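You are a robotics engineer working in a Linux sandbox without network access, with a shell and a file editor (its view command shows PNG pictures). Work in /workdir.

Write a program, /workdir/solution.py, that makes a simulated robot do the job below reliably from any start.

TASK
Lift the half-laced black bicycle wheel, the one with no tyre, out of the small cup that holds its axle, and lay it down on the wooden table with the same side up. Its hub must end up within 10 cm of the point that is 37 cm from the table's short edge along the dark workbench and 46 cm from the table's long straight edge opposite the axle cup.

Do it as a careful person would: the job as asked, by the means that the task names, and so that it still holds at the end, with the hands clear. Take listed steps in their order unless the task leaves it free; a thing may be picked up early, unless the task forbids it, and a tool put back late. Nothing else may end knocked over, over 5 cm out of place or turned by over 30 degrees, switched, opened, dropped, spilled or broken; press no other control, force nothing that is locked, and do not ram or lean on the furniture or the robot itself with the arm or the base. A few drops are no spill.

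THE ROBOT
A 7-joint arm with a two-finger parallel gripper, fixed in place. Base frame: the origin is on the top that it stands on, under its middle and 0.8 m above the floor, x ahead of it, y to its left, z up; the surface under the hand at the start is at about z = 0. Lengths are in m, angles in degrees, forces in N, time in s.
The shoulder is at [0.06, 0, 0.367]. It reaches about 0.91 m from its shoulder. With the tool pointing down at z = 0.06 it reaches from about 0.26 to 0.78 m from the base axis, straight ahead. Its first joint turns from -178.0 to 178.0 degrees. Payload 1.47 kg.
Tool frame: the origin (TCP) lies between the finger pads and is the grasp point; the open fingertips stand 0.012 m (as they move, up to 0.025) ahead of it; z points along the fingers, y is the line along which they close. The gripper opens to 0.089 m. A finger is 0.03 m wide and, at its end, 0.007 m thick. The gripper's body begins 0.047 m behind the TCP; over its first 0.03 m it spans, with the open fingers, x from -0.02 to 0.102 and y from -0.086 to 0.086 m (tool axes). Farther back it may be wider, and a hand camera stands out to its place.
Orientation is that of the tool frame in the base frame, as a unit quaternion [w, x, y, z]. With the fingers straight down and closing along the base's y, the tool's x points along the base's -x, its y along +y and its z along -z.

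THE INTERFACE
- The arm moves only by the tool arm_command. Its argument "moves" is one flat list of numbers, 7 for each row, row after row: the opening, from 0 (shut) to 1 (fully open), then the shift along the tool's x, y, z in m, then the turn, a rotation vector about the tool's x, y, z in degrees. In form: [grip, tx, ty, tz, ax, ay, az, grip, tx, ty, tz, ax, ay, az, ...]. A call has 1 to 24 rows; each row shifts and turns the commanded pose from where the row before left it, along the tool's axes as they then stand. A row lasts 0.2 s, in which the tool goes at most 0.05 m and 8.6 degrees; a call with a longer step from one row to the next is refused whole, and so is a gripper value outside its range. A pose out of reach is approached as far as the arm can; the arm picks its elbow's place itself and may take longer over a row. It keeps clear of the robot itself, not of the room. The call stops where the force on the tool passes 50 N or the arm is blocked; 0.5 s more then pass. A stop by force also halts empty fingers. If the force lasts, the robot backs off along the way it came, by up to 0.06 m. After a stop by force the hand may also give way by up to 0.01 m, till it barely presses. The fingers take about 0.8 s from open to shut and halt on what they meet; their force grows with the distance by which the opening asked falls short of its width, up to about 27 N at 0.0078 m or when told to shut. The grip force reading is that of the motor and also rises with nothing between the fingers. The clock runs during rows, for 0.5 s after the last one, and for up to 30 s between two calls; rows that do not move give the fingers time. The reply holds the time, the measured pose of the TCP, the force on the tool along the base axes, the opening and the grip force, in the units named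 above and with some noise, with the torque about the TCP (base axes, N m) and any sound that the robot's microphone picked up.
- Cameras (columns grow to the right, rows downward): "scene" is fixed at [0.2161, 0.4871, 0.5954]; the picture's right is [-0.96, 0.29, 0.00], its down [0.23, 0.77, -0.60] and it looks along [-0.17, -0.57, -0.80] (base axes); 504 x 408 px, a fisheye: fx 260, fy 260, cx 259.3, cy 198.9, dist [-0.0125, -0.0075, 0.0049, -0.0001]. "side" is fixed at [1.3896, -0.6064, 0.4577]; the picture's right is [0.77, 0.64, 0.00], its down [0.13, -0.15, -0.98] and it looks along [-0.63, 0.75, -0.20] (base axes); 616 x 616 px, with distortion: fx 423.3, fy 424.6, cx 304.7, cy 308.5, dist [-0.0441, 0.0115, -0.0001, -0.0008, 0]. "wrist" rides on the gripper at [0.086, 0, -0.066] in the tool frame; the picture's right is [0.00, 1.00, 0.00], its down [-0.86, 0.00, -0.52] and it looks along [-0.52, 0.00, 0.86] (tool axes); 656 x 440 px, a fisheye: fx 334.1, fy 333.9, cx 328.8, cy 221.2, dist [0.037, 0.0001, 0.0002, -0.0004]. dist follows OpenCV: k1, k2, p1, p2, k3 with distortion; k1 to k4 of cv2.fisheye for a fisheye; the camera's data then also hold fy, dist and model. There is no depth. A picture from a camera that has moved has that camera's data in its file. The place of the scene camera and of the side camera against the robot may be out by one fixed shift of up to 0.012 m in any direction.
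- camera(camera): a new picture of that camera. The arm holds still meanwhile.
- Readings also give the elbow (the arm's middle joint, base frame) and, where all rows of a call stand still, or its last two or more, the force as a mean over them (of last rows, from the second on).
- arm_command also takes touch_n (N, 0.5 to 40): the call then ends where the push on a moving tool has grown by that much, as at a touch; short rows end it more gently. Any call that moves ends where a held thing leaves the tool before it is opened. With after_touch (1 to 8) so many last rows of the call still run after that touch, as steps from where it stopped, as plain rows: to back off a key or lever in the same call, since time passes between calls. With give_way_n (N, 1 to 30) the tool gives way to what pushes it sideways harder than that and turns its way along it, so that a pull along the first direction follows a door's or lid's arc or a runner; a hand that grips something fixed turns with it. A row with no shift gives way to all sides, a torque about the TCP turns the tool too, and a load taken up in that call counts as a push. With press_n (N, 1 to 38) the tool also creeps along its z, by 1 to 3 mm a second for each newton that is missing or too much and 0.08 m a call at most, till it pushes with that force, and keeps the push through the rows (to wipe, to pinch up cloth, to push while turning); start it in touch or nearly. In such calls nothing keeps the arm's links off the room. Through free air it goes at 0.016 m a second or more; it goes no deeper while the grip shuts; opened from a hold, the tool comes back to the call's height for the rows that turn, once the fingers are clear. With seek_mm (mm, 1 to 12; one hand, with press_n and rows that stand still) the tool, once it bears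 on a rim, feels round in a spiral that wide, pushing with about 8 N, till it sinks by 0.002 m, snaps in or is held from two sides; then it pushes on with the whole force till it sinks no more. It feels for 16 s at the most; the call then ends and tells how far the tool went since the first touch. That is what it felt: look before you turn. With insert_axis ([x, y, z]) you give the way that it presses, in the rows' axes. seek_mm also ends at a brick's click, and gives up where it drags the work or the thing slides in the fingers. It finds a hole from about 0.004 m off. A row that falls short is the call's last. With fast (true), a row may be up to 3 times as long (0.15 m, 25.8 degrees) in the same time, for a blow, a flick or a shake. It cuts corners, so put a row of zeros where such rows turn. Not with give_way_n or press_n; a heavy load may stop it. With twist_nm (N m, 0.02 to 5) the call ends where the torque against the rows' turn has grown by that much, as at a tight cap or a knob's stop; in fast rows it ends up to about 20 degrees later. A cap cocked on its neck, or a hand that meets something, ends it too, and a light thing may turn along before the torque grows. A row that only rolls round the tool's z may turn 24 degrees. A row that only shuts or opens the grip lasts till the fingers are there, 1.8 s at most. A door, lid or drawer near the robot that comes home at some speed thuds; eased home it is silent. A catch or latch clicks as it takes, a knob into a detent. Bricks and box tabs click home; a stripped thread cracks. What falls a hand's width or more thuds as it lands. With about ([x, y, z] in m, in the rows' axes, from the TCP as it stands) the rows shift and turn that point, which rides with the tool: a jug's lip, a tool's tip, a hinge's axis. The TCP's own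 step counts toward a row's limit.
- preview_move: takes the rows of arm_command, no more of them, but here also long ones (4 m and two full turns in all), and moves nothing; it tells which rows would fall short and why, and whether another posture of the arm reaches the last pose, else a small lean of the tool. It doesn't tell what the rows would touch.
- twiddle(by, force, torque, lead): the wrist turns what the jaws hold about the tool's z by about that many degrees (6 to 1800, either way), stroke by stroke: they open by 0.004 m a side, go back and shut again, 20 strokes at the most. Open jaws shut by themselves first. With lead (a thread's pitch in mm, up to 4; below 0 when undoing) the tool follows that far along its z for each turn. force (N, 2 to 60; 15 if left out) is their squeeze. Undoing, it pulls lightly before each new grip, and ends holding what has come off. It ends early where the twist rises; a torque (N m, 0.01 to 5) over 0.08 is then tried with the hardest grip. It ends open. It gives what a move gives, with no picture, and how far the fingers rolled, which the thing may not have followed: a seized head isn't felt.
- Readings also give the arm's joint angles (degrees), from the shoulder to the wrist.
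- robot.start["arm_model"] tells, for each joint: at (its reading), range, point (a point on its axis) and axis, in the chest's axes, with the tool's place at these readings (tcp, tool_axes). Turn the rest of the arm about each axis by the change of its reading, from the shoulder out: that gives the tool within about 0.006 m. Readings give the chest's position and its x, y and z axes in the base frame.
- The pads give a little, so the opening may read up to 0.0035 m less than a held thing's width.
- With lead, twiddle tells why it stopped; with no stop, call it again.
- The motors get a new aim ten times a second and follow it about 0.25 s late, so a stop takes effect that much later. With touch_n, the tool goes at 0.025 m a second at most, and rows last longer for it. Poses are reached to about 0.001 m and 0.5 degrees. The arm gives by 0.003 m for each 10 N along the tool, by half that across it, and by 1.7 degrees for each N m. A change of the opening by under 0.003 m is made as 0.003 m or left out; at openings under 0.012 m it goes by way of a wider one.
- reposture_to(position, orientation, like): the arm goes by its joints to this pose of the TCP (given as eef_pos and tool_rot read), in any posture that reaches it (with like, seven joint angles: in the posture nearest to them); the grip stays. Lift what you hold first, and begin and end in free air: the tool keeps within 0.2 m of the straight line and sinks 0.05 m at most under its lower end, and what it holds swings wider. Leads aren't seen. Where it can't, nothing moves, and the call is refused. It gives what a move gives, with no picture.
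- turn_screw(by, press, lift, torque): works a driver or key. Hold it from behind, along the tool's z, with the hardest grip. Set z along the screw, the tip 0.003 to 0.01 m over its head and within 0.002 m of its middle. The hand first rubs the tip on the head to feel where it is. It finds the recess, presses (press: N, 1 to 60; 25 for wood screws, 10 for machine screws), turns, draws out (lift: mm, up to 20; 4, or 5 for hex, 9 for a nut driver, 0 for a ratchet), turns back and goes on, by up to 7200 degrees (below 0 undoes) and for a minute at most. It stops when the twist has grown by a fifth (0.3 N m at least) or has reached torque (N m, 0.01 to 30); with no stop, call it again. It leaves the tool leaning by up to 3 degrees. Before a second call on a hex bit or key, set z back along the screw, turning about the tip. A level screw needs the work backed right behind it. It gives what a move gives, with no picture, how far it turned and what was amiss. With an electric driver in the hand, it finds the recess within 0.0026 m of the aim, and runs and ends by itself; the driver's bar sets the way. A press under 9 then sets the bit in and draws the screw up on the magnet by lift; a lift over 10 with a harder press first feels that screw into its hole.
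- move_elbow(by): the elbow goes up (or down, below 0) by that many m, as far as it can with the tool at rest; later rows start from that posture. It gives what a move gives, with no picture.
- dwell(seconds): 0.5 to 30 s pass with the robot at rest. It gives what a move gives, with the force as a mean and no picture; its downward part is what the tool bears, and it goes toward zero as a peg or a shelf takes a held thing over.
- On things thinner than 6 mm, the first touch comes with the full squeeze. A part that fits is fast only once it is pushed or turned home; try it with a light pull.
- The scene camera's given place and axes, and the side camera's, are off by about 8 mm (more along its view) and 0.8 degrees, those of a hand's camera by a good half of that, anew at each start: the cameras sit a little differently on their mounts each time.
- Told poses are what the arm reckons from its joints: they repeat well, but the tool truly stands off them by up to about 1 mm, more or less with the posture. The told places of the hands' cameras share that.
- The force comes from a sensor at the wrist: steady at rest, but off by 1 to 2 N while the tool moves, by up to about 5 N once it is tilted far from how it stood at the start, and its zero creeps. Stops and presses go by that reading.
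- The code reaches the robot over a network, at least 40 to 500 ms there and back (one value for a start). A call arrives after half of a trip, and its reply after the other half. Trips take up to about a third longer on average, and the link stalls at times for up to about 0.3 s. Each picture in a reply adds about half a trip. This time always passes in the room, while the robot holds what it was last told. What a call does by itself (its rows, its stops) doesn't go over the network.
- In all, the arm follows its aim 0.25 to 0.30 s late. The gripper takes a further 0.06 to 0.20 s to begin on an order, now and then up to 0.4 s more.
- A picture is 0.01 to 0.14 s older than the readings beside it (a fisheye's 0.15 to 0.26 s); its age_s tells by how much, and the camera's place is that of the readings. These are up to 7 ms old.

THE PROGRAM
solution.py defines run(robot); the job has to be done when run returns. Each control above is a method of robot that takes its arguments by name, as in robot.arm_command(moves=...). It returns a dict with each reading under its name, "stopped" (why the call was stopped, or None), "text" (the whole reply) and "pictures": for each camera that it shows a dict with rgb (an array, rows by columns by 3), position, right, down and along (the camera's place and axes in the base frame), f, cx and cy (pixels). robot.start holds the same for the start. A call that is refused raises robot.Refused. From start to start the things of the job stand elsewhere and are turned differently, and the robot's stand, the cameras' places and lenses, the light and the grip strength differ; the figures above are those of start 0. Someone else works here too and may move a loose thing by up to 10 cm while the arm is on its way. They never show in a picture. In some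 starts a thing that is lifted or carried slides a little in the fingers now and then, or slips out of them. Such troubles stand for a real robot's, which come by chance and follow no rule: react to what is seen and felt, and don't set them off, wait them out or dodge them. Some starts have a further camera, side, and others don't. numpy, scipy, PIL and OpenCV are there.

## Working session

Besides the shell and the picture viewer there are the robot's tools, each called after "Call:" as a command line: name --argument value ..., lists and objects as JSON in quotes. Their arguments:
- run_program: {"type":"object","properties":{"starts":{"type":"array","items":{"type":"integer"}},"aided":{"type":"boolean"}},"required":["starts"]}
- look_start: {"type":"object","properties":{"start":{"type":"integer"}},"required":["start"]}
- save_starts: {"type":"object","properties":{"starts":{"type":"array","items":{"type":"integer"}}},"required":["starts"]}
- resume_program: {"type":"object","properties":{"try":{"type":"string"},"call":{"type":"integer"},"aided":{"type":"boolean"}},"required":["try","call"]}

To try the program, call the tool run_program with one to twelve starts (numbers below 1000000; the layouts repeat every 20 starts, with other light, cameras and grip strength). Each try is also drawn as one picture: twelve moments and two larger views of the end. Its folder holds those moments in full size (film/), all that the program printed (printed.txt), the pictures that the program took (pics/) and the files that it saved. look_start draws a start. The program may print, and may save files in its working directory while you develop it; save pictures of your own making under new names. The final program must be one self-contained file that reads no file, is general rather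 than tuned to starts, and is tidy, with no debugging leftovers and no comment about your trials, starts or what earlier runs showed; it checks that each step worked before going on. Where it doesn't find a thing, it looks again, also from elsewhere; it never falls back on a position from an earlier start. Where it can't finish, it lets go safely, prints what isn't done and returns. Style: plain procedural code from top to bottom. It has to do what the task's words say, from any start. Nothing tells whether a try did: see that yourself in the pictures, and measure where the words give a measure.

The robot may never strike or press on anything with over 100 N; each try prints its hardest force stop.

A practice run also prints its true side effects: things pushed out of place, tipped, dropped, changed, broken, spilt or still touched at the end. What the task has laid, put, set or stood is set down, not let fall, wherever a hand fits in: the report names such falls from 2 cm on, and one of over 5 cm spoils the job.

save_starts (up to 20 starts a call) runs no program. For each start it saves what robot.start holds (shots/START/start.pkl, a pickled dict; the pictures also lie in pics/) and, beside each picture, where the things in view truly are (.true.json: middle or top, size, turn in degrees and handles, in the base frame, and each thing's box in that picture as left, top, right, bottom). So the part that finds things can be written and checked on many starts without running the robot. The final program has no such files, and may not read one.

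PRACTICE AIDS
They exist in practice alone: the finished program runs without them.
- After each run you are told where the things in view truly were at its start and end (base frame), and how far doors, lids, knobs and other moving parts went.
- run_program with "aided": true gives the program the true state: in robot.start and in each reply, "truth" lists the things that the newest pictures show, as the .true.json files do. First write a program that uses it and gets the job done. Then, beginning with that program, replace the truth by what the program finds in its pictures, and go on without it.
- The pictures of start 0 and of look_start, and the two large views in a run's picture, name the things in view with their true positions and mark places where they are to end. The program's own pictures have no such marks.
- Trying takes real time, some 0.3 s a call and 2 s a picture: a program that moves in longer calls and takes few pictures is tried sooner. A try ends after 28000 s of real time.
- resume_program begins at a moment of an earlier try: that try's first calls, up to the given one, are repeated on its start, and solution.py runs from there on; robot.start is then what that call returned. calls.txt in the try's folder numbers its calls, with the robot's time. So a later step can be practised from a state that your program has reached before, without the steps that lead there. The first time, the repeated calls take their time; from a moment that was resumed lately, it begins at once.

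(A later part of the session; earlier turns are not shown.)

```bash
cd /workdir && cp my/dev.py solution.py && cat solution.py
```

```text
"""Lift the bicycle wheel out of its axle cup and lay it on the table, same side up.

The wrist camera finds the rim and the table's edges. The hand takes the hub by
its brass freehub body, carries the wheel low over the table and sets it down by feel.
"""
import cv2
import numpy as np
from scipy.ndimage import map_coordinates, maximum_filter
from scipy.optimize import least_squares
from scipy.spatial.transform import Rotation

UP = np.array([0.0, 0.0, 1.0])
OPEN, SHUT = 1.0, 0.0

# The task.
FROM_SHORT_EDGE = 0.37
FROM_LONG_EDGE = 0.46
ACCEPTED_MISS = 0.07                # the task allows 0.10; the rest is left for measuring errors
ATTEMPTS = 15

# The wheel. Lengths along the axle count upward from the middle of the rim.
RIM_OUTER = 0.3175
RIM_MID = 0.308
RIM_SECTION = np.array([[RIM_OUTER, 0.0143], [0.3035, 0.0143], [0.2985, 0.005],
                        [0.2985, -0.005], [0.3035, -0.0143], [RIM_OUTER, -0.0143]])
AXLE_END = 0.074
GRASP_POINT = 0.061                 # just over the freehub body; the fingertips then stay clear of the flange
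FREEHUB_RADIUS = 0.0165
FREEHUB_WIDTHS = (0.028, 0.039)     # openings that the gripper may read on it
MOST_SLIDE = 0.010
LEAST_WEIGHT = 5.0
REST_HEIGHT = 0.076                 # of the middle, when the wheel rests on its axle's end and its rim
REST_TILT = np.radians(11.0)
LIFT = 0.025                        # clears the cup and flat tools

# The robot.
SHOULDER = np.array([0.06, 0.0, 0.0])
BASE_PLATE = np.array([[-0.20, -0.135], [0.145, 0.25]])
CAMERA_TILT = np.radians(31.0)
MOUNT_SPREAD = np.array([0.002, 0.002, 0.003, 0.004, 0.004, 0.004])
FULL_OPENING = 0.089
SURVEY_POSES = [[(-60, 0.48), (-20, 0.48), (20, 0.48)],         # bearing in degrees, reach
                [(40, 0.40), (0, 0.60), (-40, 0.58), (-90, 0.42)]]

# The top-down map of the table.
CELL = 0.005
MAP_ORIGIN = np.array([-0.5, -1.0, 0.0])
MAP_POINTS = MAP_ORIGIN + CELL * np.stack(np.meshgrid(np.arange(400), np.arange(400), [0]), -1)[:, :, 0]


# ---------------------------------------------------------------- geometry

def unit(vector):
    return vector / np.linalg.norm(vector, axis=-1, keepdims=True)


def heading(angle):
    return np.stack([np.cos(angle), np.sin(angle), np.zeros_like(angle)], -1)


def bearing(vector):
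    return np.arctan2(vector[1], vector[0])


def turn(rotation_vector):
    return Rotation.from_rotvec(rotation_vector).as_matrix()


def leaning(angle, tilt=REST_TILT):
    """The axle's direction when the wheel's low side lies at that bearing."""
    return np.cos(tilt) * UP + np.sin(tilt) * heading(angle)


def tool_axes(fingers, camera_side):
    x = unit(camera_side - fingers * (camera_side @ fingers))
    return np.column_stack([x, np.cross(fingers, x), fingers])


def tool_pose(reading):
    w, x, y, z = reading["tool_rot"]
    return np.array(reading["eef_pos"], float), Rotation.from_quat([x, y, z, w]).as_matrix()


def project(view, points, mount):
    """Fisheye pixels of base-frame points; mount is the camera's shift and turn off its told place."""
    axes = np.column_stack([view["right"], view["down"], view["along"]])
    local = ((points - view["position"]) @ axes - mount[:3]) @ turn(mount[3:])
    off_axis = np.hypot(local[..., 0], local[..., 1]) + 1e-9
    angle = np.arctan2(off_axis, local[..., 2])
    bent = angle * np.polyval([*view["dist"][::-1], 1.0], np.minimum(angle, 1.5) ** 2)
    return local[..., :2] * (bent / off_axis)[..., None] * [view["f"], view["fy"]] + [view["cx"], view["cy"]]


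def sample(image, pixels, order=1, outside=0.0):
    return map_coordinates(image, [pixels[..., 1], pixels[..., 0]], order=order, cval=outside)


def make_view(reading, picture):
    """A wrist picture with its grey values and a mask of what the open hand doesn't hide."""
    view = dict(picture)
    view["grey"] = cv2.GaussianBlur(view["rgb"].astype(np.float32).mean(2), (0, 0), 0.8)
    view["clear"] = np.zeros(view["grey"].shape, np.uint8)
    view["clear"][3:int(0.88 * len(view["clear"])), 3:-3] = 1
    position, axes = tool_pose(reading)
    for side in (-1, 1):
        finger = np.array([[x, side * y, z] for x in (-0.02, 0.018)
                           for y, z in ((0.04, 0.016), (0.056, 0.016), (0.04, -0.04), (0.064, -0.04))])
        outline = project(view, position + finger @ axes.T, np.zeros(6))
        cv2.fillConvexPoly(view["clear"], cv2.convexHull(outline.astype(np.int32)), 0)
    return view


# ---------------------------------------------------------------- finding the wheel

def radial_directions(axis, count):
    first = unit(np.cross([0.0, 1.0, 0.0], axis))
    angles = np.linspace(0, 2 * np.pi, count, endpoint=False)[:, None]
    return np.cos(angles) * first + np.sin(angles) * np.cross(axis, first)


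def search_rim(views, mount):
    """Rough middle and axis of the resting wheel: the pose that best covers a thin dark ring."""
    bands = []
    for view in views:
        grey = cv2.medianBlur(view["grey"], 5)
        around = cv2.morphologyEx(grey, cv2.MORPH_CLOSE, np.ones((25, 25), np.uint8))
        bands.append(np.clip(2 * (around - grey) / (around + 20), 0, 1) * view["clear"])
    centres = np.array([[x, y, REST_HEIGHT] for x in np.arange(0.2, 0.95, 0.012)
                        for y in np.arange(-0.7, 0.7, 0.012)])
    axes = [UP] + [leaning(angle) for angle in np.radians(np.arange(0, 360, 30))]
    scores = np.zeros((len(axes), len(centres)))
    for score, axis in zip(scores, axes):
        rings = centres[:, None] + RIM_MID * radial_directions(axis, 32)
        for view, band in zip(views, bands):
            score += sample(band, project(view, rings, mount), 0).mean(1)
    best_axis, best_centre = np.unravel_index(scores.argmax(), scores.shape)
    return centres[best_centre], axes[best_axis]


def rim_outline(view, centre, axis, mount):
    """Pixels along the rim's inner and outer outline, and the normals that point off the rim."""
    radial = radial_directions(axis, 120)
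    middle = project(view, centre + RIM_MID * radial, mount)
    normal = unit(np.roll(middle, 1, 0) - np.roll(middle, -1, 0))[:, ::-1] * [1, -1]
    corners = centre + RIM_SECTION[:, :1, None] * radial + RIM_SECTION[:, 1:, None] * axis
    reach = ((project(view, corners, mount) - middle) * normal).sum(-1)
    points = [middle + normal * extreme[:, None] for extreme in (reach.max(0), reach.min(0))]
    return np.vstack(points), np.vstack([normal, -normal])


def rim_edges(view, centre, axis, mount, window):
    """The strongest dark-to-light step within window pixels of each point of the expected outlines."""
    points, normals = rim_outline(view, centre, axis, mount)
    offsets = np.arange(-window - 1, window + 1.1, 0.5)
    pixels = points[:, None] + offsets[:, None] * normals[:, None]
    profile = sample(view["grey"], pixels)
    step = profile[:, 4:] - profile[:, :-4]
    rows, peak = np.arange(len(step)), step.argmax(1)
    visible = sample(view["clear"], pixels, 0).all(1)
    strong = step[rows, peak] > 8 + 0.1 * profile[rows, peak]
    found = visible & strong & (peak > 0) & (peak < step.shape[1] - 1)
    return {"pixels": pixels[rows, peak + 2], "offsets": offsets[peak + 2], "normals": normals,
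            "found": found, "visible": visible}


def fit_rim(views, centre, axis, mount, calibrate=False):
    """The wheel's middle and axis from the rim's outlines, or None where they don't fit.

    With calibrate, the camera's mount is fitted too, which takes views from several sides.
    """
    def unpack(x):
        return x[:3], unit(np.append(x[3:5], 1.0)), x[5:] if calibrate else mount

    def misfit(x, edges):
        gaps = [((rim_outline(view, *unpack(x))[0] - edge["pixels"]) * edge["normals"]).sum(1)[edge["found"]]
                for view, edge in zip(views, edges)]
        return np.concatenate(gaps)

    def cost(x, edges, scale):
        gaps = misfit(x, edges)
        terms = np.sign(gaps) * np.sqrt(np.log1p((gaps / scale) ** 2))
        if calibrate:
            return np.concatenate([terms, x[5:] / MOUNT_SPREAD, [(x[2] - REST_HEIGHT) / 0.0007]])
        return terms

    x = np.concatenate([centre, axis[:2] / axis[2], mount if calibrate else []])
    for window in (14, 10, 6, 4, 3):
        edges = [rim_edges(view, *unpack(x), window) for view in views]
        if sum(edge["found"].sum() for edge in edges) < 40:
            return None
        x = least_squares(cost, x, args=(edges, window / 3), x_scale=0.01, max_nfev=20).x
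    centre, axis, mount = unpack(x)
    agreeing = (np.abs(misfit(x, edges)) < 2).sum() / sum(edge["visible"].sum() for edge in edges)
    if agreeing < 0.55 or abs(centre[2] - REST_HEIGHT) > 0.04 or axis[2] < np.cos(np.radians(25)):
        return None
    return {"centre": centre, "axis": axis, "mount": mount}


def shows_rim(view, wheel, mount):
    """Whether the picture has the rim's outlines where the wheel's pose puts them."""
    edges = rim_edges(view, wheel["centre"], wheel["axis"], mount, 8)
    close = edges["found"] & (np.abs(edges["offsets"]) < 3)
    print(file=open("dbg.txt", "a"), *("DBG shows", close.sum(), edges["visible"].sum(), np.percentile(np.abs(edges["offsets"][edges["visible"]]), [50, 75])))
    return close.sum() > max(20, 0.55 * edges["visible"].sum())


def slide_in_fingers(view, reading, mount):
    """How far the top of the brass freehub body lies beyond the TCP: the step from the black cap to brass."""
    position, axes = tool_pose(reading)
    depths = np.arange(-0.02, 0.04, 0.001)
    facing = np.stack(np.meshgrid([FREEHUB_RADIUS], np.linspace(-0.007, 0.007, 9), depths), -1)[:, 0]
    red_over_blue = view["rgb"][..., 0].astype(float) - view["rgb"][..., 2]
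    brass = sample(red_over_blue, project(view, position + facing @ axes.T, mount)).mean(0)
    step = np.convolve(brass, np.repeat([1, -1], 8), "valid")
    print(file=open("dbg.txt", "a"), *("DBG slide", round(depths[step.argmax() + 8], 4), round(step.max() / 8, 1)))
    return depths[step.argmax() + 8]


# ---------------------------------------------------------------- finding the table

def map_table(views, mount):
    """Top-down maps of warmth (log red over blue) and log brightness; NaN where no picture shows them."""
    total, count = np.zeros(MAP_POINTS.shape), np.zeros(MAP_POINTS.shape[:2])
    for view in views:
        pixels = project(view, MAP_POINTS, mount).astype(np.float32)
        smooth = cv2.GaussianBlur(view["rgb"].astype(np.float32), (0, 0), 1.0)
        seen = sample(view["clear"], pixels, 0)
        total += np.log(cv2.remap(smooth, pixels, None, cv2.INTER_LINEAR) + 8) * seen[..., None]
        count += seen
    colour = total / np.where(count > 0, count, np.nan)[..., None]
    return colour[..., 0] - colour[..., 2], colour.mean(2)


def read_map(layer, points):
    return sample(layer, (points - MAP_ORIGIN)[..., :2] / CELL, outside=np.nan)


def find_table(views, cup, mount):
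    """The goal, from the corner of the workbench's edge and the long edge far from the cup, or None.

    The wood is warmer in colour than what lies beyond both edges, and brighter than the workbench.
    """
    warmth, brightness = map_table(views, mount)

    def drop(values, full, axis):
        step = np.roll(values, 2, axis) - np.roll(values, -2, axis)
        return np.tanh(np.maximum(np.nan_to_num(step), 0) / full)

    def mean_before(values, length, axis):
        count = int(length / CELL)
        sums = np.cumsum(values, axis)
        return np.maximum(sums - np.roll(sums, count, axis), 0) / count

    def best_corner(angle, side):
        to_bench, to_long = heading(angle), heading(angle + side * np.pi / 2)
        points = (cup * [1, 1, 0] + np.arange(-0.5, 1.0, CELL)[:, None, None] * to_bench
                  + np.arange(-0.1, 1.2, CELL)[None, :, None] * to_long)
        warm, bright = read_map(warmth, points), read_map(brightness, points)
        short_edge = mean_before(drop(warm, 0.2, 0) * drop(bright, 0.8, 0), 0.65, 1)
        long_edge = mean_before(drop(warm, 0.15, 1), 0.55, 0)
        score = np.sqrt(short_edge * long_edge)
        best = np.unravel_index(score.argmax(), score.shape)
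        return {"score": score[best], "corner": points[best], "to_bench": to_bench, "to_long": to_long,
                "angle": angle, "side": side}

    table = max((best_corner(angle, side) for angle in np.radians(np.arange(0, 360, 3)) for side in (-1, 1)),
                key=lambda corner: corner["score"])
    table = max((best_corner(table["angle"] + change, table["side"])
                 for change in np.radians(np.arange(-3, 3.1, 0.5))), key=lambda corner: corner["score"])
    if table["score"] < 0.35:
        return None
    table["goal"] = table["corner"] - FROM_SHORT_EDGE * table["to_bench"] - FROM_LONG_EDGE * table["to_long"]
    return table


def choose_spot(table):
    """The place nearest to the goal where the rim keeps off the robot's base plate and the workbench."""
    offsets = np.array([reach * heading(angle) for reach in np.arange(0, 0.046, 0.005)
                        for angle in np.radians(np.arange(0, 360, 10))])
    spots = table["goal"] + offsets
    to_plate = np.linalg.norm(spots[:, :2] - np.clip(spots[:, :2], *BASE_PLATE), axis=1)
    to_edge = (table["corner"] - spots) @ table["to_bench"]
    room = np.minimum(np.minimum(to_plate, to_edge) - RIM_OUTER, 0.04)
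    return spots[np.argmax(room - 0.1 * np.linalg.norm(offsets, axis=1))]


def choose_lean(views, table, spot, mount):
    """The bearing for the rim's low side: toward the long edge, or aside from it to find bare wood."""
    warmth, brightness = map_table(views, mount)
    wood = spot + 0.15 * heading(bearing(table["to_long"]) + np.linspace(-1.5, 1.5, 60))
    strange = ((np.abs(warmth - np.nanmedian(read_map(warmth, wood))) > 0.25)
               | (np.abs(brightness - np.nanmedian(read_map(brightness, wood))) > 0.6))
    cluttered = maximum_filter(strange, 9).astype(float)
    changes = np.radians(np.arange(-75, 76, 15))
    leans = bearing(table["to_long"]) + changes
    low_arcs = spot + RIM_MID * heading(leans[:, None] + np.radians(np.arange(-36, 37, 2)))
    clutter = np.nan_to_num(read_map(cluttered, low_arcs), nan=1.0).mean(1)
    return leans[np.argmin(clutter + 0.03 * np.abs(changes))]


# ---------------------------------------------------------------- moving

def send(arm, rows, **options):
    """Run rows at the present grip; tell whether all of them ran."""
    for first in range(0, len(rows), 24):
        moves = [float(value) for row in rows[first:first + 24] for value in (arm["grip"], *row)]
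        arm["reading"] = arm["robot"].arm_command(moves=moves, **options)
        if arm["reading"]["stopped"]:
            print(file=open("dbg.txt", "a"), *("DBG stop", arm["reading"]["stopped"], arm["reading"]["eef_pos"], arm["reading"]["force"], arm["reading"]["opening"]))
            return False
    return True


def move(arm, position, axes=None, step=0.04, degrees=8.0, **options):
    """Go straight to a pose, by at most step and degrees a row; tell whether nothing stopped the move."""
    start, start_axes = tool_pose(arm["reading"])
    rotation = np.zeros(3) if axes is None else Rotation.from_matrix(start_axes.T @ axes).as_rotvec()
    count = int(max(np.linalg.norm(position - start) / step, np.degrees(np.linalg.norm(rotation)) / degrees)) + 1
    rows = [[*((position - start) / count) @ start_axes @ turn(rotation * i / count), *np.degrees(rotation / count)]
            for i in range(count)]
    return send(arm, rows, **options)


def reach(arm, position, axes):
    """Move through free air, and check the arrival."""
    for _ in range(2):
        if not move(arm, position, axes):
            break
        arrived, arrived_axes = tool_pose(arm["reading"])
        if np.linalg.norm(arrived - position) < 0.01 and np.trace(arrived_axes.T @ axes) > 2.99:
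            return
    raise RuntimeError(f"the arm did not get to {np.round(position, 2)}")


def set_grip(arm, grip):
    arm["grip"] = grip
    send(arm, [np.zeros(6)])


def steady_force(arm):
    arm["reading"] = arm["robot"].dwell(seconds=0.5)
    r = arm["reading"]; print(file=open("dbg.txt", "a"), *("DBG weigh", r["time_s"], r["eef_pos"], r["force"], r["torque"], r["opening"], r["grasp_force"], r.get("sound")))
    return np.array(arm["reading"]["force"], float)


def weigh(arm):
    """The downward and the sideways load on the hand, in N."""
    load = steady_force(arm) - arm["empty_force"]
    return -load[2], np.linalg.norm(load[:2])


def look(arm, wait=0.5):
    arm["reading"] = arm["robot"].dwell(seconds=wait)
    return make_view(arm["reading"], arm["robot"].camera(camera="wrist")["pictures"]["wrist"])


def rise(arm, height):
    position, _ = tool_pose(arm["reading"])
    if position[2] < height and not move(arm, np.append(position[:2], height)):
        raise RuntimeError("the hand was stopped on its way up")


def survey(arm, poses):
    """Pictures straight down from high over the table, with the wrist joint in the middle of its range."""
    rise(arm, 0.40)
    views = []
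    for degrees, distance in poses:
        outward = heading(np.radians(degrees))
        position = SHOULDER + distance * outward + 0.62 * UP
        axes = tool_axes(np.sin(CAMERA_TILT) * outward - np.cos(CAMERA_TILT) * UP, outward)
        if views:
            reach(arm, position, axes)
        else:
            arm["reading"] = arm["robot"].reposture_to(
                position=position.tolist(), orientation=np.roll(Rotation.from_matrix(axes).as_quat(), 1).tolist(),
                like=[degrees, 0, 0, 90, 0, 60, 0])
            if arm["reading"]["stopped"]:
                raise RuntimeError("the arm was stopped on its way to look at the table")
        views.append(look(arm))
    return views


def hover(arm, centre, roll, height):
    """Point the hand at the hub from the robot's side, its camera turned by roll from the outward direction."""
    outward = bearing(centre - SHOULDER)
    toward_hand = leaning(outward + np.pi)
    now = bearing(tool_pose(arm["reading"])[1][:, 0]) - outward
    across_middle = np.sin(now) * np.sin(roll) < 0
    for angle in [0.0, roll] if across_middle else [roll]:
        reach(arm, centre + (AXLE_END + height) * toward_hand, tool_axes(-toward_hand, heading(outward + angle)))


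# ---------------------------------------------------------------- the steps of the job

def find_wheel(arm, calibrate=False):
    """The pose of the wheel at rest, and the pictures from high up in which it was found.

    It is measured from two opposite sides over its hub, and must still be there some seconds later.
    """
    for rounds in (1, 2, 2):
        views = [view for poses in SURVEY_POSES[:rounds] for view in survey(arm, poses)]
        wheel = fit_rim(views, *search_rim(views, arm["mount"]), arm["mount"], calibrate)
        if wheel is None:
            continue
        close_views = []
        for roll in (np.pi / 2, -np.pi / 2):
            hover(arm, wheel["centre"], roll, 0.18)
            close_views.append(look(arm))
        wheel = fit_rim(views + close_views, wheel["centre"], wheel["axis"], wheel["mount"], calibrate)
        print(file=open("dbg.txt", "a"), *("DBG fine", wheel and (np.round(wheel["centre"], 4), np.degrees(bearing(wheel["axis"])).round(), np.degrees(np.arccos(wheel["axis"][2])).round(1), np.round(1000 * wheel["mount"]))))
        if wheel is not None and shows_rim(look(arm, wait=2), wheel, wheel["mount"]):
            arm["mount"] = wheel["mount"]
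            return wheel, views
    raise RuntimeError("it was not found at rest in the pictures")


def holds_freehub(arm):
    """Whether the opening and the picture both tell that the pads lie on the freehub body."""
    if not FREEHUB_WIDTHS[0] < arm["reading"]["opening"] < FREEHUB_WIDTHS[1]:
        return False
    view = look(arm)
    return slide_in_fingers(view, arm["reading"], arm["mount"]) < MOST_SLIDE


def grasp(arm, wheel, lean):
    """Take the freehub body from above; tell whether the fingers have it.

    They close along the lean that the wheel is to have, so that it cannot swing between the pads.
    """
    outward = bearing(wheel["centre"] - SHOULDER)
    hover(arm, wheel["centre"], (lean - outward) % np.pi - np.pi / 2, 0.11)
    if not shows_rim(look(arm), wheel, arm["mount"]):
        return False
    axes = tool_axes(-wheel["axis"], tool_pose(arm["reading"])[1][:, 0])
    reach(arm, wheel["centre"] + (AXLE_END + 0.03) * wheel["axis"], axes)
    if not move(arm, wheel["centre"] + GRASP_POINT * wheel["axis"], axes, step=0.005, touch_n=5):
        return False
    arm["empty_force"] = steady_force(arm)
    set_grip(arm, SHUT)
    return holds_freehub(arm)


def carry(arm, spot, lean):
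    """Draw the wheel up along its axle, give it its lean and bring it low over the table to the spot.

    Stop early where it no longer hangs free or is no longer held well.
    """
    position, axes = tool_pose(arm["reading"])
    move(arm, position - LIFT * axes[:, 2], step=0.005)
    end = spot + REST_HEIGHT * UP + (GRASP_POINT + LIFT) * leaning(lean)
    end_axes = tool_axes(-leaning(lean), axes[:, 0])
    for _ in range(15):
        weight, push = weigh(arm)
        position, axes = tool_pose(arm["reading"])
        distance = np.linalg.norm(end - position)
        if distance < 0.005 or weight < LEAST_WEIGHT or push > 4 or not holds_freehub(arm):
            return
        swing = axes[:, 2] - end_axes[:, 2]
        if np.linalg.norm(swing) > np.radians(3):
            target = position + (GRASP_POINT + AXLE_END) * swing
        else:
            target = np.append((position + min(1.0, 0.115 / distance) * (end - position))[:2], end[2])
        move(arm, target, end_axes, step=0.005, degrees=0.8, touch_n=6)


def grips_something(arm):
    return arm["grip"] == SHUT and arm["reading"]["opening"] > 0.005


def set_down(arm):
    """Lower the wheel along its axle till it touches, then creep straight down till the hand bears nothing.

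    Tell whether the wheel was held all the way down.
    """
    if not grips_something(arm):
        return False
    hanging = weigh(arm)[0] > LEAST_WEIGHT
    if hanging:
        position, axes = tool_pose(arm["reading"])
        way = position[2] - (REST_HEIGHT + GRASP_POINT - 0.012)
        move(arm, position + way * axes[:, 2], step=0.002, touch_n=4)
    for _ in range(20):
        weight, _ = weigh(arm)
        if weight < 1.0:
            return hanging and arm["reading"]["opening"] > FREEHUB_WIDTHS[0]
        move(arm, tool_pose(arm["reading"])[0] - (0.0004 + 0.00025 * weight) * UP)
    raise RuntimeError("the table did not take the wheel's weight")


def let_go(arm):
    """Open and draw back along the axle.

    The wheel nearly balances on its axle's end, so the loosened fingers first ease it onto its rim.
    """
    if grips_something(arm):
        set_grip(arm, min(OPEN, (arm["reading"]["opening"] + 0.005) / FULL_OPENING))
        send(arm, [[0, 0, -0.004, 0, 0, 0]])
        position, axes = tool_pose(arm["reading"])
        downhill = -np.sign(axes[2, 1]) * axes[:, 1]
        move(arm, position + 0.01 * downhill, step=0.001, touch_n=3)
        arm["reading"] = arm["robot"].dwell(seconds=2)
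        print(file=open("dbg.txt", "a"), *("DBG nudge", np.round(1000 * (tool_pose(arm["reading"])[0] - position) @ downhill, 1), np.round(arm["reading"]["force"] - arm["empty_force"], 1)))
    set_grip(arm, OPEN)
    position, axes = tool_pose(arm["reading"])
    if arm["reading"]["opening"] < 0.08 or not move(arm, position - 0.06 * axes[:, 2], step=0.01):
        raise RuntimeError("the hand did not come free of the wheel")
    rise(arm, 0.35)


def lies_at(wheel, goal):
    """Whether the wheel rests on its axle's end and its rim, with the hub near the goal."""
    return (np.linalg.norm((wheel["centre"] - goal)[:2]) < ACCEPTED_MISS
            and abs(wheel["centre"][2] - REST_HEIGHT) < 0.01
            and abs(np.arccos(wheel["axis"][2]) - REST_TILT) < np.radians(3))


def move_wheel(arm):
    """Do the job; give the hub's measured distance from the goal."""
    wheel, views = find_wheel(arm, calibrate=True)
    table = find_table(views, wheel["centre"], arm["mount"])
    if table is None:
        views += survey(arm, SURVEY_POSES[1])
        table = find_table(views, wheel["centre"], arm["mount"])
    if table is None:
        raise RuntimeError("the table's edges were not found")
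    spot = choose_spot(table)
    lean = choose_lean(views, table, spot, arm["mount"])
    print(file=open("dbg.txt", "a"), *("DBG lean", np.degrees(lean), table["score"], table["goal"], spot))

    for _ in range(ATTEMPTS):
        if grasp(arm, wheel, lean):
            carry(arm, spot, lean)
        laid = set_down(arm)
        let_go(arm)
        wheel, _ = find_wheel(arm)
        if laid and lies_at(wheel, table["goal"]):
            return np.linalg.norm((wheel["centre"] - table["goal"])[:2])
        print("The wheel has not been laid at its place yet.")
    raise RuntimeError(f"{ATTEMPTS} attempts did not bring it there")


def run(robot):
    arm = {"robot": robot, "reading": robot.start, "grip": OPEN, "mount": np.zeros(6), "empty_force": np.zeros(3)}
    try:
        miss = move_wheel(arm)
        print(f"Done: the wheel lies on the table, its hub {100 * miss:.1f} cm from the goal.")
        return
    except (RuntimeError, robot.Refused) as trouble:
        print(f"Not done: the wheel is not known to lie at its place, because {trouble}.")
    try:
        set_down(arm)
        let_go(arm)
    except (RuntimeError, robot.Refused) as trouble:
        print(f"The hand may not be clear, because {trouble}.")
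```

```bash
cd /workdir && cat my/show.sh; ls runs | tail -30
```

```text
for s in "$@"; do echo == $s; sed -E 's/DBG //; s/array//g; s/np.float64//g; s/; the commanded pose.*(got|one) \[/ [/; s/the force on the tool changed by as much as was asked/touch/; s/ None$//' runs/$s/dbg.txt | cut -c1-130; done
016_start3115
016_start3116
016_start3117
016_start3118
016_start3119
016_start47127
016_start501238
016_start88134
017_start36
017_start41
017_start42
017_start43
017_start44
017_start45
017_start46
017_start48
017_start49
017_start50
018_start36
019_start36
020_start41
020_start42
020_start43
020_start44
020_start45
020_start46
020_start48
020_start49
020_start50
020_start58
```

Call:
run_program --starts '[4200,4201,4202,4203,4204,4205,4206,4207,4208,4209]'

```text
start 4200: the program ran to its end; ended at 139 s after 75 calls; force stops 0; side effects: none; picture: runs/021_start4200/film.png
truly, at the start (base frame, m): bicycle wheel middle [0.69, 0.15, 0.077], turned -64.0 degrees; lacing table top [0.262, -0.064, 0.0], turned -45.0 degrees
truly, at the end (base frame, m): bicycle wheel middle [0.536, -0.123, 0.074], turned -65.0 degrees; lacing table top [0.262, -0.064, 0.0], turned -45.0 degrees
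Done: the wheel lies on the table, its hub 4.4 cm from the goal.

start 4201: the program ran to its end; ended at 224 s after 114 calls; force stops 0; side effects: none; picture: runs/021_start4201/film.png
truly, at the start (base frame, m): bicycle wheel middle [0.69, 0.15, 0.077], turned -64.0 degrees; lacing table top [0.262, -0.064, 0.0], turned -45.0 degrees
truly, at the end (base frame, m): bicycle wheel middle [0.51, -0.166, 0.074], turned -65.0 degrees; lacing table top [0.262, -0.064, 0.0], turned -45.0 degrees
The wheel has not been laid at its place yet.
Done: the wheel lies on the table, its hub 0.1 cm from the goal.

start 4202: the program ran to its end; ended at 134 s after 75 calls; force stops 0; side effects: none; picture: runs/021_start4202/film.png
truly, at the start (base frame, m): bicycle wheel middle [0.655, 0.185, 0.077], turned -64.0 degrees; lacing table top [0.226, -0.028, 0.0], turned -45.0 degrees
truly, at the end (base frame, m): bicycle wheel middle [0.51, -0.114, 0.074], turned -65.0 degrees; lacing table top [0.226, -0.028, 0.0], turned -45.0 degrees
Done: the wheel lies on the table, its hub 3.4 cm from the goal.

start 4203: the program ran to its end; ended at 236 s after 159 calls; force stops 0; side effects: none; picture: runs/021_start4203/film.png
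truly, at the start (base frame, m): bicycle wheel middle [0.69, 0.15, 0.077], turned -64.0 degrees; lacing table top [0.262, -0.064, 0.0], turned -45.0 degrees
truly, at the end (base frame, m): bicycle wheel middle [0.51, -0.164, 0.074], turned -63.0 degrees; lacing table top [0.262, -0.064, 0.0], turned -45.0 degrees
The wheel has not been laid at its place yet.
The wheel has not been laid at its place yet.
Done: the wheel lies on the table, its hub 0.4 cm from the goal.

start 4204: the program ran to its end; ended at 122 s after 73 calls; force stops 0; side effects: none; picture: runs/021_start4204/film.png
truly, at the start (base frame, m): bicycle wheel middle [0.655, 0.115, 0.077], turned -64.0 degrees; lacing table top [0.226, -0.099, 0.0], turned -45.0 degrees
truly, at the end (base frame, m): bicycle wheel middle [0.502, -0.198, 0.074], turned -65.0 degrees; lacing table top [0.226, -0.099, 0.0], turned -45.0 degrees
Done: the wheel lies on the table, its hub 2.5 cm from the goal.

start 4205: the program ran to its end; ended at 127 s after 77 calls; force stops 0; side effects: none; picture: runs/021_start4205/film.png
truly, at the start (base frame, m): bicycle wheel middle [0.69, 0.15, 0.077], turned -64.0 degrees; lacing table top [0.262, -0.064, 0.0], turned -45.0 degrees
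truly, at the end (base frame, m): bicycle wheel middle [0.518, -0.173, 0.074], turned -66.0 degrees; lacing table top [0.262, -0.064, 0.0], turned -45.0 degrees
Done: the wheel lies on the table, its hub 1.0 cm from the goal.

start 4206: the program ran to its end; ended at 120 s after 77 calls; force stops 0; side effects: none; picture: runs/021_start4206/film.png
truly, at the start (base frame, m): bicycle wheel middle [0.725, 0.115, 0.077], turned -64.0 degrees; lacing table top [0.297, -0.099, 0.0], turned -45.0 degrees
truly, at the end (base frame, m): bicycle wheel middle [0.548, -0.197, 0.074], turned -64.0 degrees; lacing table top [0.297, -0.099, 0.0], turned -45.0 degrees
Done: the wheel lies on the table, its hub 0.0 cm from the goal.

start 4207: the program ran to its end; ended at 121 s after 75 calls; force stops 0; side effects: none; picture: runs/021_start4207/film.png
truly, at the start (base frame, m): bicycle wheel middle [0.619, 0.15, 0.077], turned -64.0 degrees; lacing table top [0.191, -0.064, 0.0], turned -45.0 degrees
truly, at the end (base frame, m): bicycle wheel middle [0.485, -0.156, 0.074], turned -65.0 degrees; lacing table top [0.191, -0.064, 0.0], turned -45.0 degrees
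Done: the wheel lies on the table, its hub 4.4 cm from the goal.

start 4208: the program ran to its end; ended at 144 s after 73 calls; force stops 0; side effects: none; picture: runs/021_start4208/film.png
truly, at the start (base frame, m): bicycle wheel middle [0.655, 0.185, 0.077], turned -64.0 degrees; lacing table top [0.226, -0.028, 0.0], turned -45.0 degrees; spoke key middle [0.314, -0.497, 0.004], turned -45.0 degrees
truly, at the end (base frame, m): bicycle wheel middle [0.505, -0.118, 0.074], turned -65.0 degrees; lacing table top [0.226, -0.028, 0.0], turned -45.0 degrees
Done: the wheel lies on the table, its hub 3.1 cm from the goal.

start 4209: the program ran to its end; ended at 125 s after 80 calls; force stops 0; side effects: none; picture: runs/021_start4209/film.png
truly, at the start (base frame, m): bicycle wheel middle [0.619, 0.15, 0.077], turned -64.0 degrees; lacing table top [0.191, -0.064, 0.0], turned -45.0 degrees
truly, at the end (base frame, m): bicycle wheel middle [0.485, -0.154, 0.074], turned -65.0 degrees; lacing table top [0.191, -0.064, 0.0], turned -45.0 degrees
Done: the wheel lies on the table, its hub 4.4 cm from the goal.
```

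```bash
cd /workdir && bash my/show.sh 021_start4200 021_start4201 021_start4203; grep -h shows runs/021_*/dbg.txt | awk '{printf "%.2f ", $3/$4}'
```

```text
== 021_start4200
fine (([0.6913, 0.1519, 0.0769]), (-135.0), (10.9), ([-4.,  2.,  1.,  2., -4.,  4.]))
shows 110 127 [0.  0.5]
lean -135.0 0.7213473081640511 [ 0.51453062 -0.15925532  0.        ] [ 0.51453062 -0.15925532  0.        ]
shows 69 85 [0.  0.5]
weigh 46.2 [0.6821, 0.1441, 0.1362] [0.2, -0.1, -0.1] [0.01, 0.03, 0.03] 0.0888 0.1
slide 0.002 35.3
weigh 54.0 [0.6787, 0.14, 0.1607] [0.5, -0.1, -8.9] [-0.03, 0.12, 0.04] 0.0348 27.5
slide 0.001 34.3
weigh 63.2 [0.6227, 0.041, 0.1598] [0.6, 0.1, -8.8] [-0.07, 0.14, 0.03] 0.0348 27.4
slide 0.001 35.2
weigh 72.0 [0.5663, -0.0592, 0.1602] [0.5, -0.1, -8.9] [-0.03, 0.14, 0.01] 0.0348 28.1
slide 0.001 34.3
stop stopped in row 19: touch [0.5251, -0.1323, 0.1606] [0.4, -0.3, -9.0] 0.0333
weigh 79.8 [0.5253, -0.1318, 0.1606] [0.5, -0.1, -9.0] [-0.05, 0.14, 0.03] 0.0333 23.6
slide 0.01 35.9
weigh 83.0 [0.5253, -0.1318, 0.1606] [0.5, -0.1, -9.0] [-0.03, 0.13, 0.03] 0.0333 23.5
stop stopped in row 12: touch [0.5286, -0.1292, 0.1425] [0.4, 0.2, -8.5] 0.0333
weigh 87.6 [0.5288, -0.1292, 0.1427] [0.5, 0.1, -9.0] [-0.07, 0.15, 0.04] 0.0333 23.9
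weigh 90.0 [0.5285, -0.1294, 0.1423] [0.8, -0.3, -1.0] [0.02, 0.0, 0.02] 0.0333 23.2
stop stopped in row 8: touch [0.5246, -0.1336, 0.143] [0.5, 0.1, -0.3] 0.0375
nudge 4.7 [ 0.2  0.2 -0.3]
fine (([ 0.538 , -0.1217,  0.0742]), (-140.0), (10.2), ([-4.,  2.,  1.,  2., -4.,  4.]))
shows 101 128 [0.5 2. ]
== 021_start4201
fine (([0.689 , 0.1505, 0.077 ]), (-135.0), (11.1), ([ 2., -1.,  0.,  2., -6., -5.]))
shows 109 127 [0.  0.5]
lean -134.5 0.7454374177391554 [ 0.51144622 -0.16574627  0.        ] [ 0.51144622 -0.16574627  0.        ]
shows 73 82 [0.5 0.5]
weigh 49.8 [0.6796, 0.1422, 0.1363] [-0.1, -0.1, 0.4] [0.0, -0.01, 0.0] 0.0888 0.0
slide 0.001 33.3
weigh 57.7 [0.6764, 0.139, 0.1597] [-0.2, 0.4, -8.3] [-0.13, 0.07, -0.02] 0.0348 28.5
slide 0.001 30.1
stop stopped in row 16: touch [0.6467, 0.0801, 0.1684] [-0.7, 0.2, 6.1] 0.0363
weigh 65.6 [0.6482, 0.0808, 0.1717] [-0.4, 0.8, 10.0] [0.02, -0.02, 0.0] 0.0 20.8
fine (([0.661 , 0.0924, 0.0738]), (-121.0), (0.1), ([ 2., -1.,  0.,  2., -6., -5.]))
shows 118 126 [0.  0.5]
shows 72 72 [0.5 0.5]
weigh 120.7 [0.6615, 0.0927, 0.1354] [-0.2, -0.1, 0.1] [0.01, -0.03, 0.01] 0.0888 0.1
slide 0.001 31.8
weigh 128.5 [0.6614, 0.0928, 0.1599] [0.0, 0.2, -9.2] [-0.04, 0.01, 0.01] 0.0348 28.6
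slide 0.001 32.8
weigh 136.0 [0.6446, 0.0738, 0.1577] [-0.4, 0.0, -8.6] [-0.07, 0.01, 0.0] 0.0348 27.5
slide 0.001 29.4
weigh 145.4 [0.5873, -0.0255, 0.1605] [-0.1, 0.1, -8.7] [-0.07, 0.07, 0.01] 0.0348 27.7
slide 0.002 29.9
weigh 154.9 [0.5311, -0.1255, 0.1603] [-0.1, 0.4, -8.5] [-0.13, 0.07, 0.0] 0.0348 27.6
slide 0.002 29.2
weigh 162.0 [0.5005, -0.1773, 0.1606] [-0.1, 0.3, -8.8] [-0.11, 0.06, 0.0] 0.0348 27.9
weigh 163.6 [0.5005, -0.1773, 0.1606] [-0.1, 0.2, -9.3] [-0.09, 0.06, 0.0] 0.0348 27.9
stop stopped in row 16: touch [0.5039, -0.1733, 0.135] [0.1, 0.6, -9.1] 0.0348
weigh 169.1 [0.5043, -0.1736, 0.1352] [0.1, 0.7, -9.0] [-0.17, 0.08, -0.01] 0.0348 27.6
weigh 171.8 [0.5042, -0.1738, 0.135] [2.4, 2.0, -0.5] [-0.04, -0.11, 0.09] 0.0348 27.5
stop stopped in row 9: touch [0.5007, -0.1773, 0.1355] [0.6, 0.4, 0.5] 0.0403
nudge 3.8 [0.4 0.3 0.2]
fine (([ 0.5101, -0.1658,  0.0744]), (-140.0), (10.2), ([ 2., -1.,  0.,  2., -6., -5.]))
shows 99 128 [0.5 2. ]
== 021_start4203
fine (([0.6906, 0.1499, 0.0765]), (-135.0), (10.9), ([ 2.,  1.,  8.,  0.,  1., -8.]))
shows 110 127 [0.  0.5]
lean -135.0 0.7308060849519626 [ 0.51380896 -0.1612402   0.        ] [ 0.51380896 -0.1612402   0.        ]
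shows 71 79 [0.5 0.5]
weigh 39.1 [0.6816, 0.1422, 0.1371] [-0.1, -0.4, 0.7] [0.05, 0.02, 0.01] 0.0887 0.0
slide 0.002 41.0
weigh 45.6 [0.6796, 0.1381, 0.1664] [-3.2, -1.6, 4.1] [-0.07, 0.16, 0.02] 0.0316 26.7
weigh 46.6 [0.6797, 0.1381, 0.1664] [-3.3, -1.5, 4.0] [-0.09, 0.14, 0.01] 0.0316 26.7
weigh 47.7 [0.6797, 0.1381, 0.1664] [-3.2, -1.5, 4.0] [-0.09, 0.16, 0.02] 0.0316 26.8
nudge 9.9 [ 0.1  0.5 -0.6]
fine (([0.6897, 0.1495, 0.0765]), (-135.0), (10.8), ([ 2.,  1.,  8.,  0.,  1., -8.]))
shows 109 128 [0.5 0.5]
shows 66 76 [0.5 0.5]
weigh 95.2 [0.682, 0.141, 0.1366] [0.0, -0.1, 0.5] [0.02, 0.01, 0.0] 0.0887 0.1
slide 0.001 39.9
weigh 101.4 [0.6788, 0.1376, 0.1609] [-0.1, -0.3, -8.4] [-0.04, 0.05, -0.01] 0.0348 26.5
slide 0.001 34.0
stop stopped in row 6: touch [0.6703, 0.1209, 0.1632] [0.0, -0.1, 0.9] 0.036
weigh 105.5 [0.6694, 0.1204, 0.1634] [-0.3, -0.8, 3.2] [0.03, 0.05, -0.03] 0.0188 27.0
weigh 106.6 [0.6694, 0.1203, 0.1634] [-0.2, -0.9, 3.3] [0.01, 0.07, -0.01] 0.0188 26.7
weigh 107.7 [0.6694, 0.1202, 0.1634] [-0.2, -1.0, 3.2] [0.0, 0.08, -0.01] 0.0188 26.7
nudge 10.3 [ 0.  -0.1 -0.4]
fine (([0.6743, 0.123 , 0.0737]), (-138.0), (10.4), ([ 2.,  1.,  8.,  0.,  1., -8.]))
shows 112 128 [0.5 0.5]
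shows 67 78 [0.5 0.5]
weigh 155.2 [0.6664, 0.1154, 0.1333] [-0.4, -0.4, 0.1] [0.06, -0.06, -0.01] 0.0887 0.0
slide 0.0 40.5
weigh 161.5 [0.6622, 0.1124, 0.1575] [-0.3, -0.1, -8.6] [-0.04, 0.02, -0.01] 0.0348 26.9
slide 0.0 39.0
stop stopped in row 5: touch [0.6538, 0.0968, 0.1586] [0.0, -0.5, -8.4] 0.0336
weigh 165.5 [0.654, 0.0969, 0.1579] [-0.3, 0.0, -8.3] [-0.06, 0.02, -0.01] 0.0336 23.5
slide 0.006 37.9
weigh 173.2 [0.5974, -0.0027, 0.1608] [-0.5, -0.2, -8.4] [-0.05, 0.0, -0.02] 0.0336 23.3
slide 0.007 41.4
weigh 181.0 [0.5414, -0.1022, 0.1604] [-0.2, -0.2, -8.3] [-0.04, 0.04, -0.01] 0.0336 23.6
slide 0.007 41.6
weigh 187.4 [0.5024, -0.173, 0.1603] [-0.4, 0.0, -8.1] [-0.08, 0.03, -0.03] 0.0336 23.8
weigh 188.5 [0.5024, -0.173, 0.1603] [-0.3, 0.1, -8.1] [-0.08, 0.05, -0.03] 0.0336 23.1
stop stopped in row 12: touch [0.5049, -0.1706, 0.1415] [-0.5, 0.2, -8.3] 0.0336
weigh 192.7 [0.505, -0.1708, 0.1415] [-0.5, 0.1, -8.4] [-0.08, -0.01, 0.0] 0.0336 23.5
weigh 194.6 [0.505, -0.171, 0.141] [-0.5, -1.0, -0.7] [-0.04, -0.06, 0.01] 0.0336 23.3
stop stopped in row 9: touch [0.5007, -0.1752, 0.1412] [-0.1, -0.1, 0.0] 0.038
nudge 5.3 [0.4 0.3 0. ]
fine (([ 0.5118, -0.1646,  0.0744]), (-138.0), (10.3), ([ 2.,  1.,  8.,  0.,  1., -8.]))
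shows 93 127 [0.5  3.25]
0.87 0.81 0.79 0.86 0.89 0.94 1.00 0.77 0.84 0.90 0.78 0.87 0.90 0.85 0.87 0.88 0.86 0.73 0.87 0.90 0.75 0.88 0.87 0.77 0.88 0.89 0.72 0.83 0.86 0.77 0.83 0.83 0.81 0.87 0.77 0.75 
```

View /workdir/runs/021_start4200/film.png

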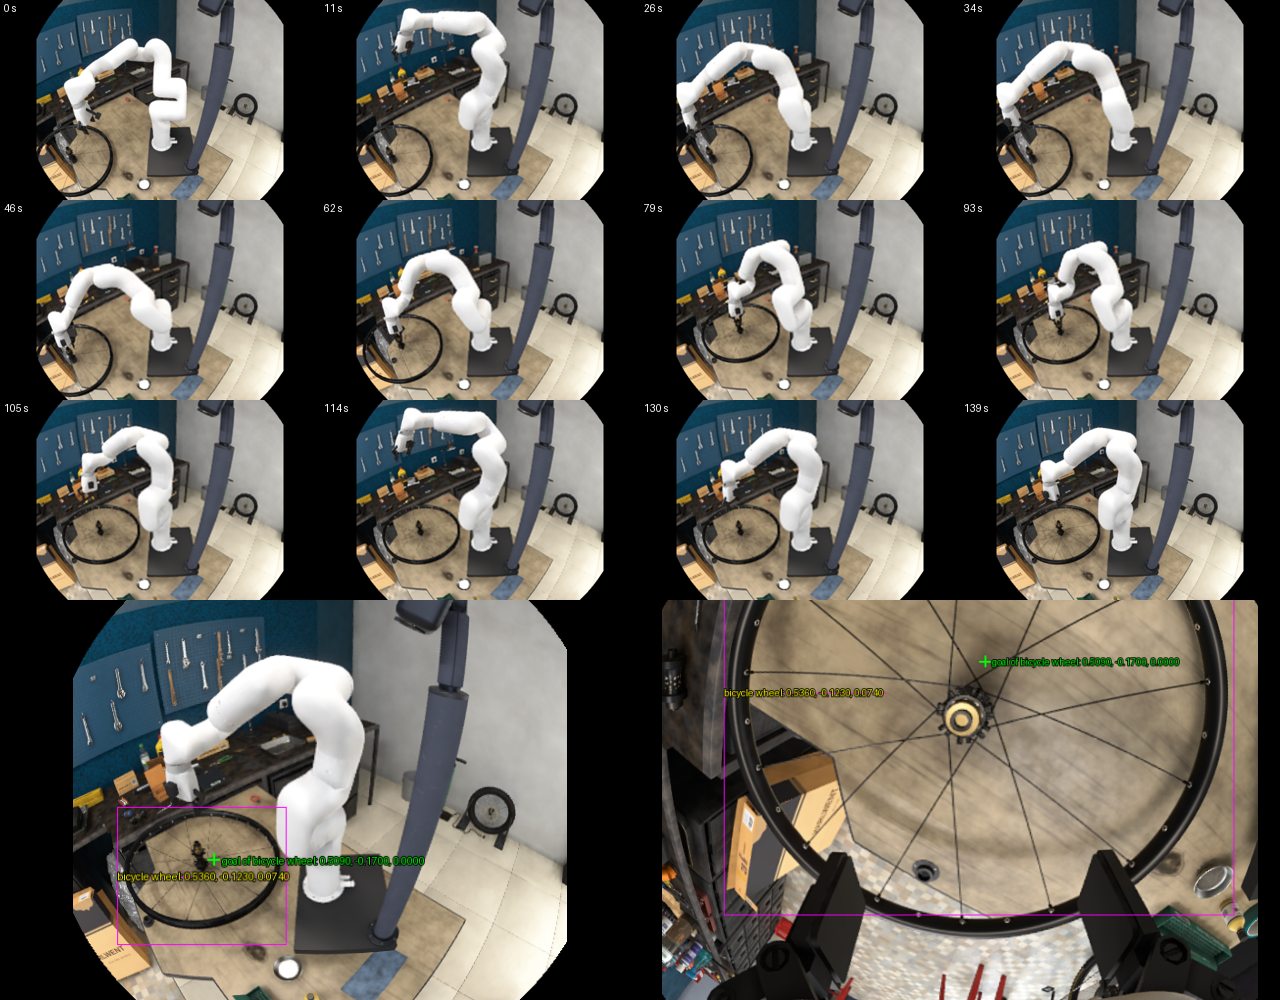

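```bash
cd /workdir && grep -v DBG my/dev.py > solution.py && cp solution.py my/v5_final.py && python -c "import solution" && awk 'length>120' solution.py; grep -n "open(\|dbg\|DBG\|truth" solution.py; python -m pyflakes solution.py 2>&1 | head; wc -l solution.py; rm -rf __pycache__; sed -n '/^def send/,/^def look/p' solution.py
```

```text
python3.13: No module named pyflakes
547 solution.py
def send(arm, rows, **options):
    """Run rows at the present grip; tell whether all of them ran."""
    for first in range(0, len(rows), 24):
        moves = [float(value) for row in rows[first:first + 24] for value in (arm["grip"], *row)]
        arm["reading"] = arm["robot"].arm_command(moves=moves, **options)
        if arm["reading"]["stopped"]:
            return False
    return True


def move(arm, position, axes=None, step=0.04, degrees=8.0, **options):
    """Go straight to a pose, by at most step and degrees a row; tell whether nothing stopped the move."""
    start, start_axes = tool_pose(arm["reading"])
    rotation = np.zeros(3) if axes is None else Rotation.from_matrix(start_axes.T @ axes).as_rotvec()
    count = int(max(np.linalg.norm(position - start) / step, np.degrees(np.linalg.norm(rotation)) / degrees)) + 1
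    rows = [[*((position - start) / count) @ start_axes @ turn(rotation * i / count), *np.degrees(rotation / count)]
            for i in range(count)]
    return send(arm, rows, **options)


def reach(arm, position, axes):
    """Move through free air, and check the arrival."""
    for _ in range(2):
        if not move(arm, position, axes):
            break
        arrived, arrived_axes = tool_pose(arm["reading"])
        if np.linalg.norm(arrived - position) < 0.01 and np.trace(arrived_axes.T @ axes) > 2.99:
            return
    raise RuntimeError(f"the arm did not get to {np.round(position, 2)}")


def set_grip(arm, grip):
    arm["grip"] = grip
    send(arm, [np.zeros(6)])


def steady_force(arm):
    arm["reading"] = arm["robot"].dwell(seconds=0.5)
    return np.array(arm["reading"]["force"], float)


def weigh(arm):
    """The downward and the sideways load on the hand, in N."""
    load = steady_force(arm) - arm["empty_force"]
    return -load[2], np.linalg.norm(load[:2])


def look(arm, wait=0.5):
```

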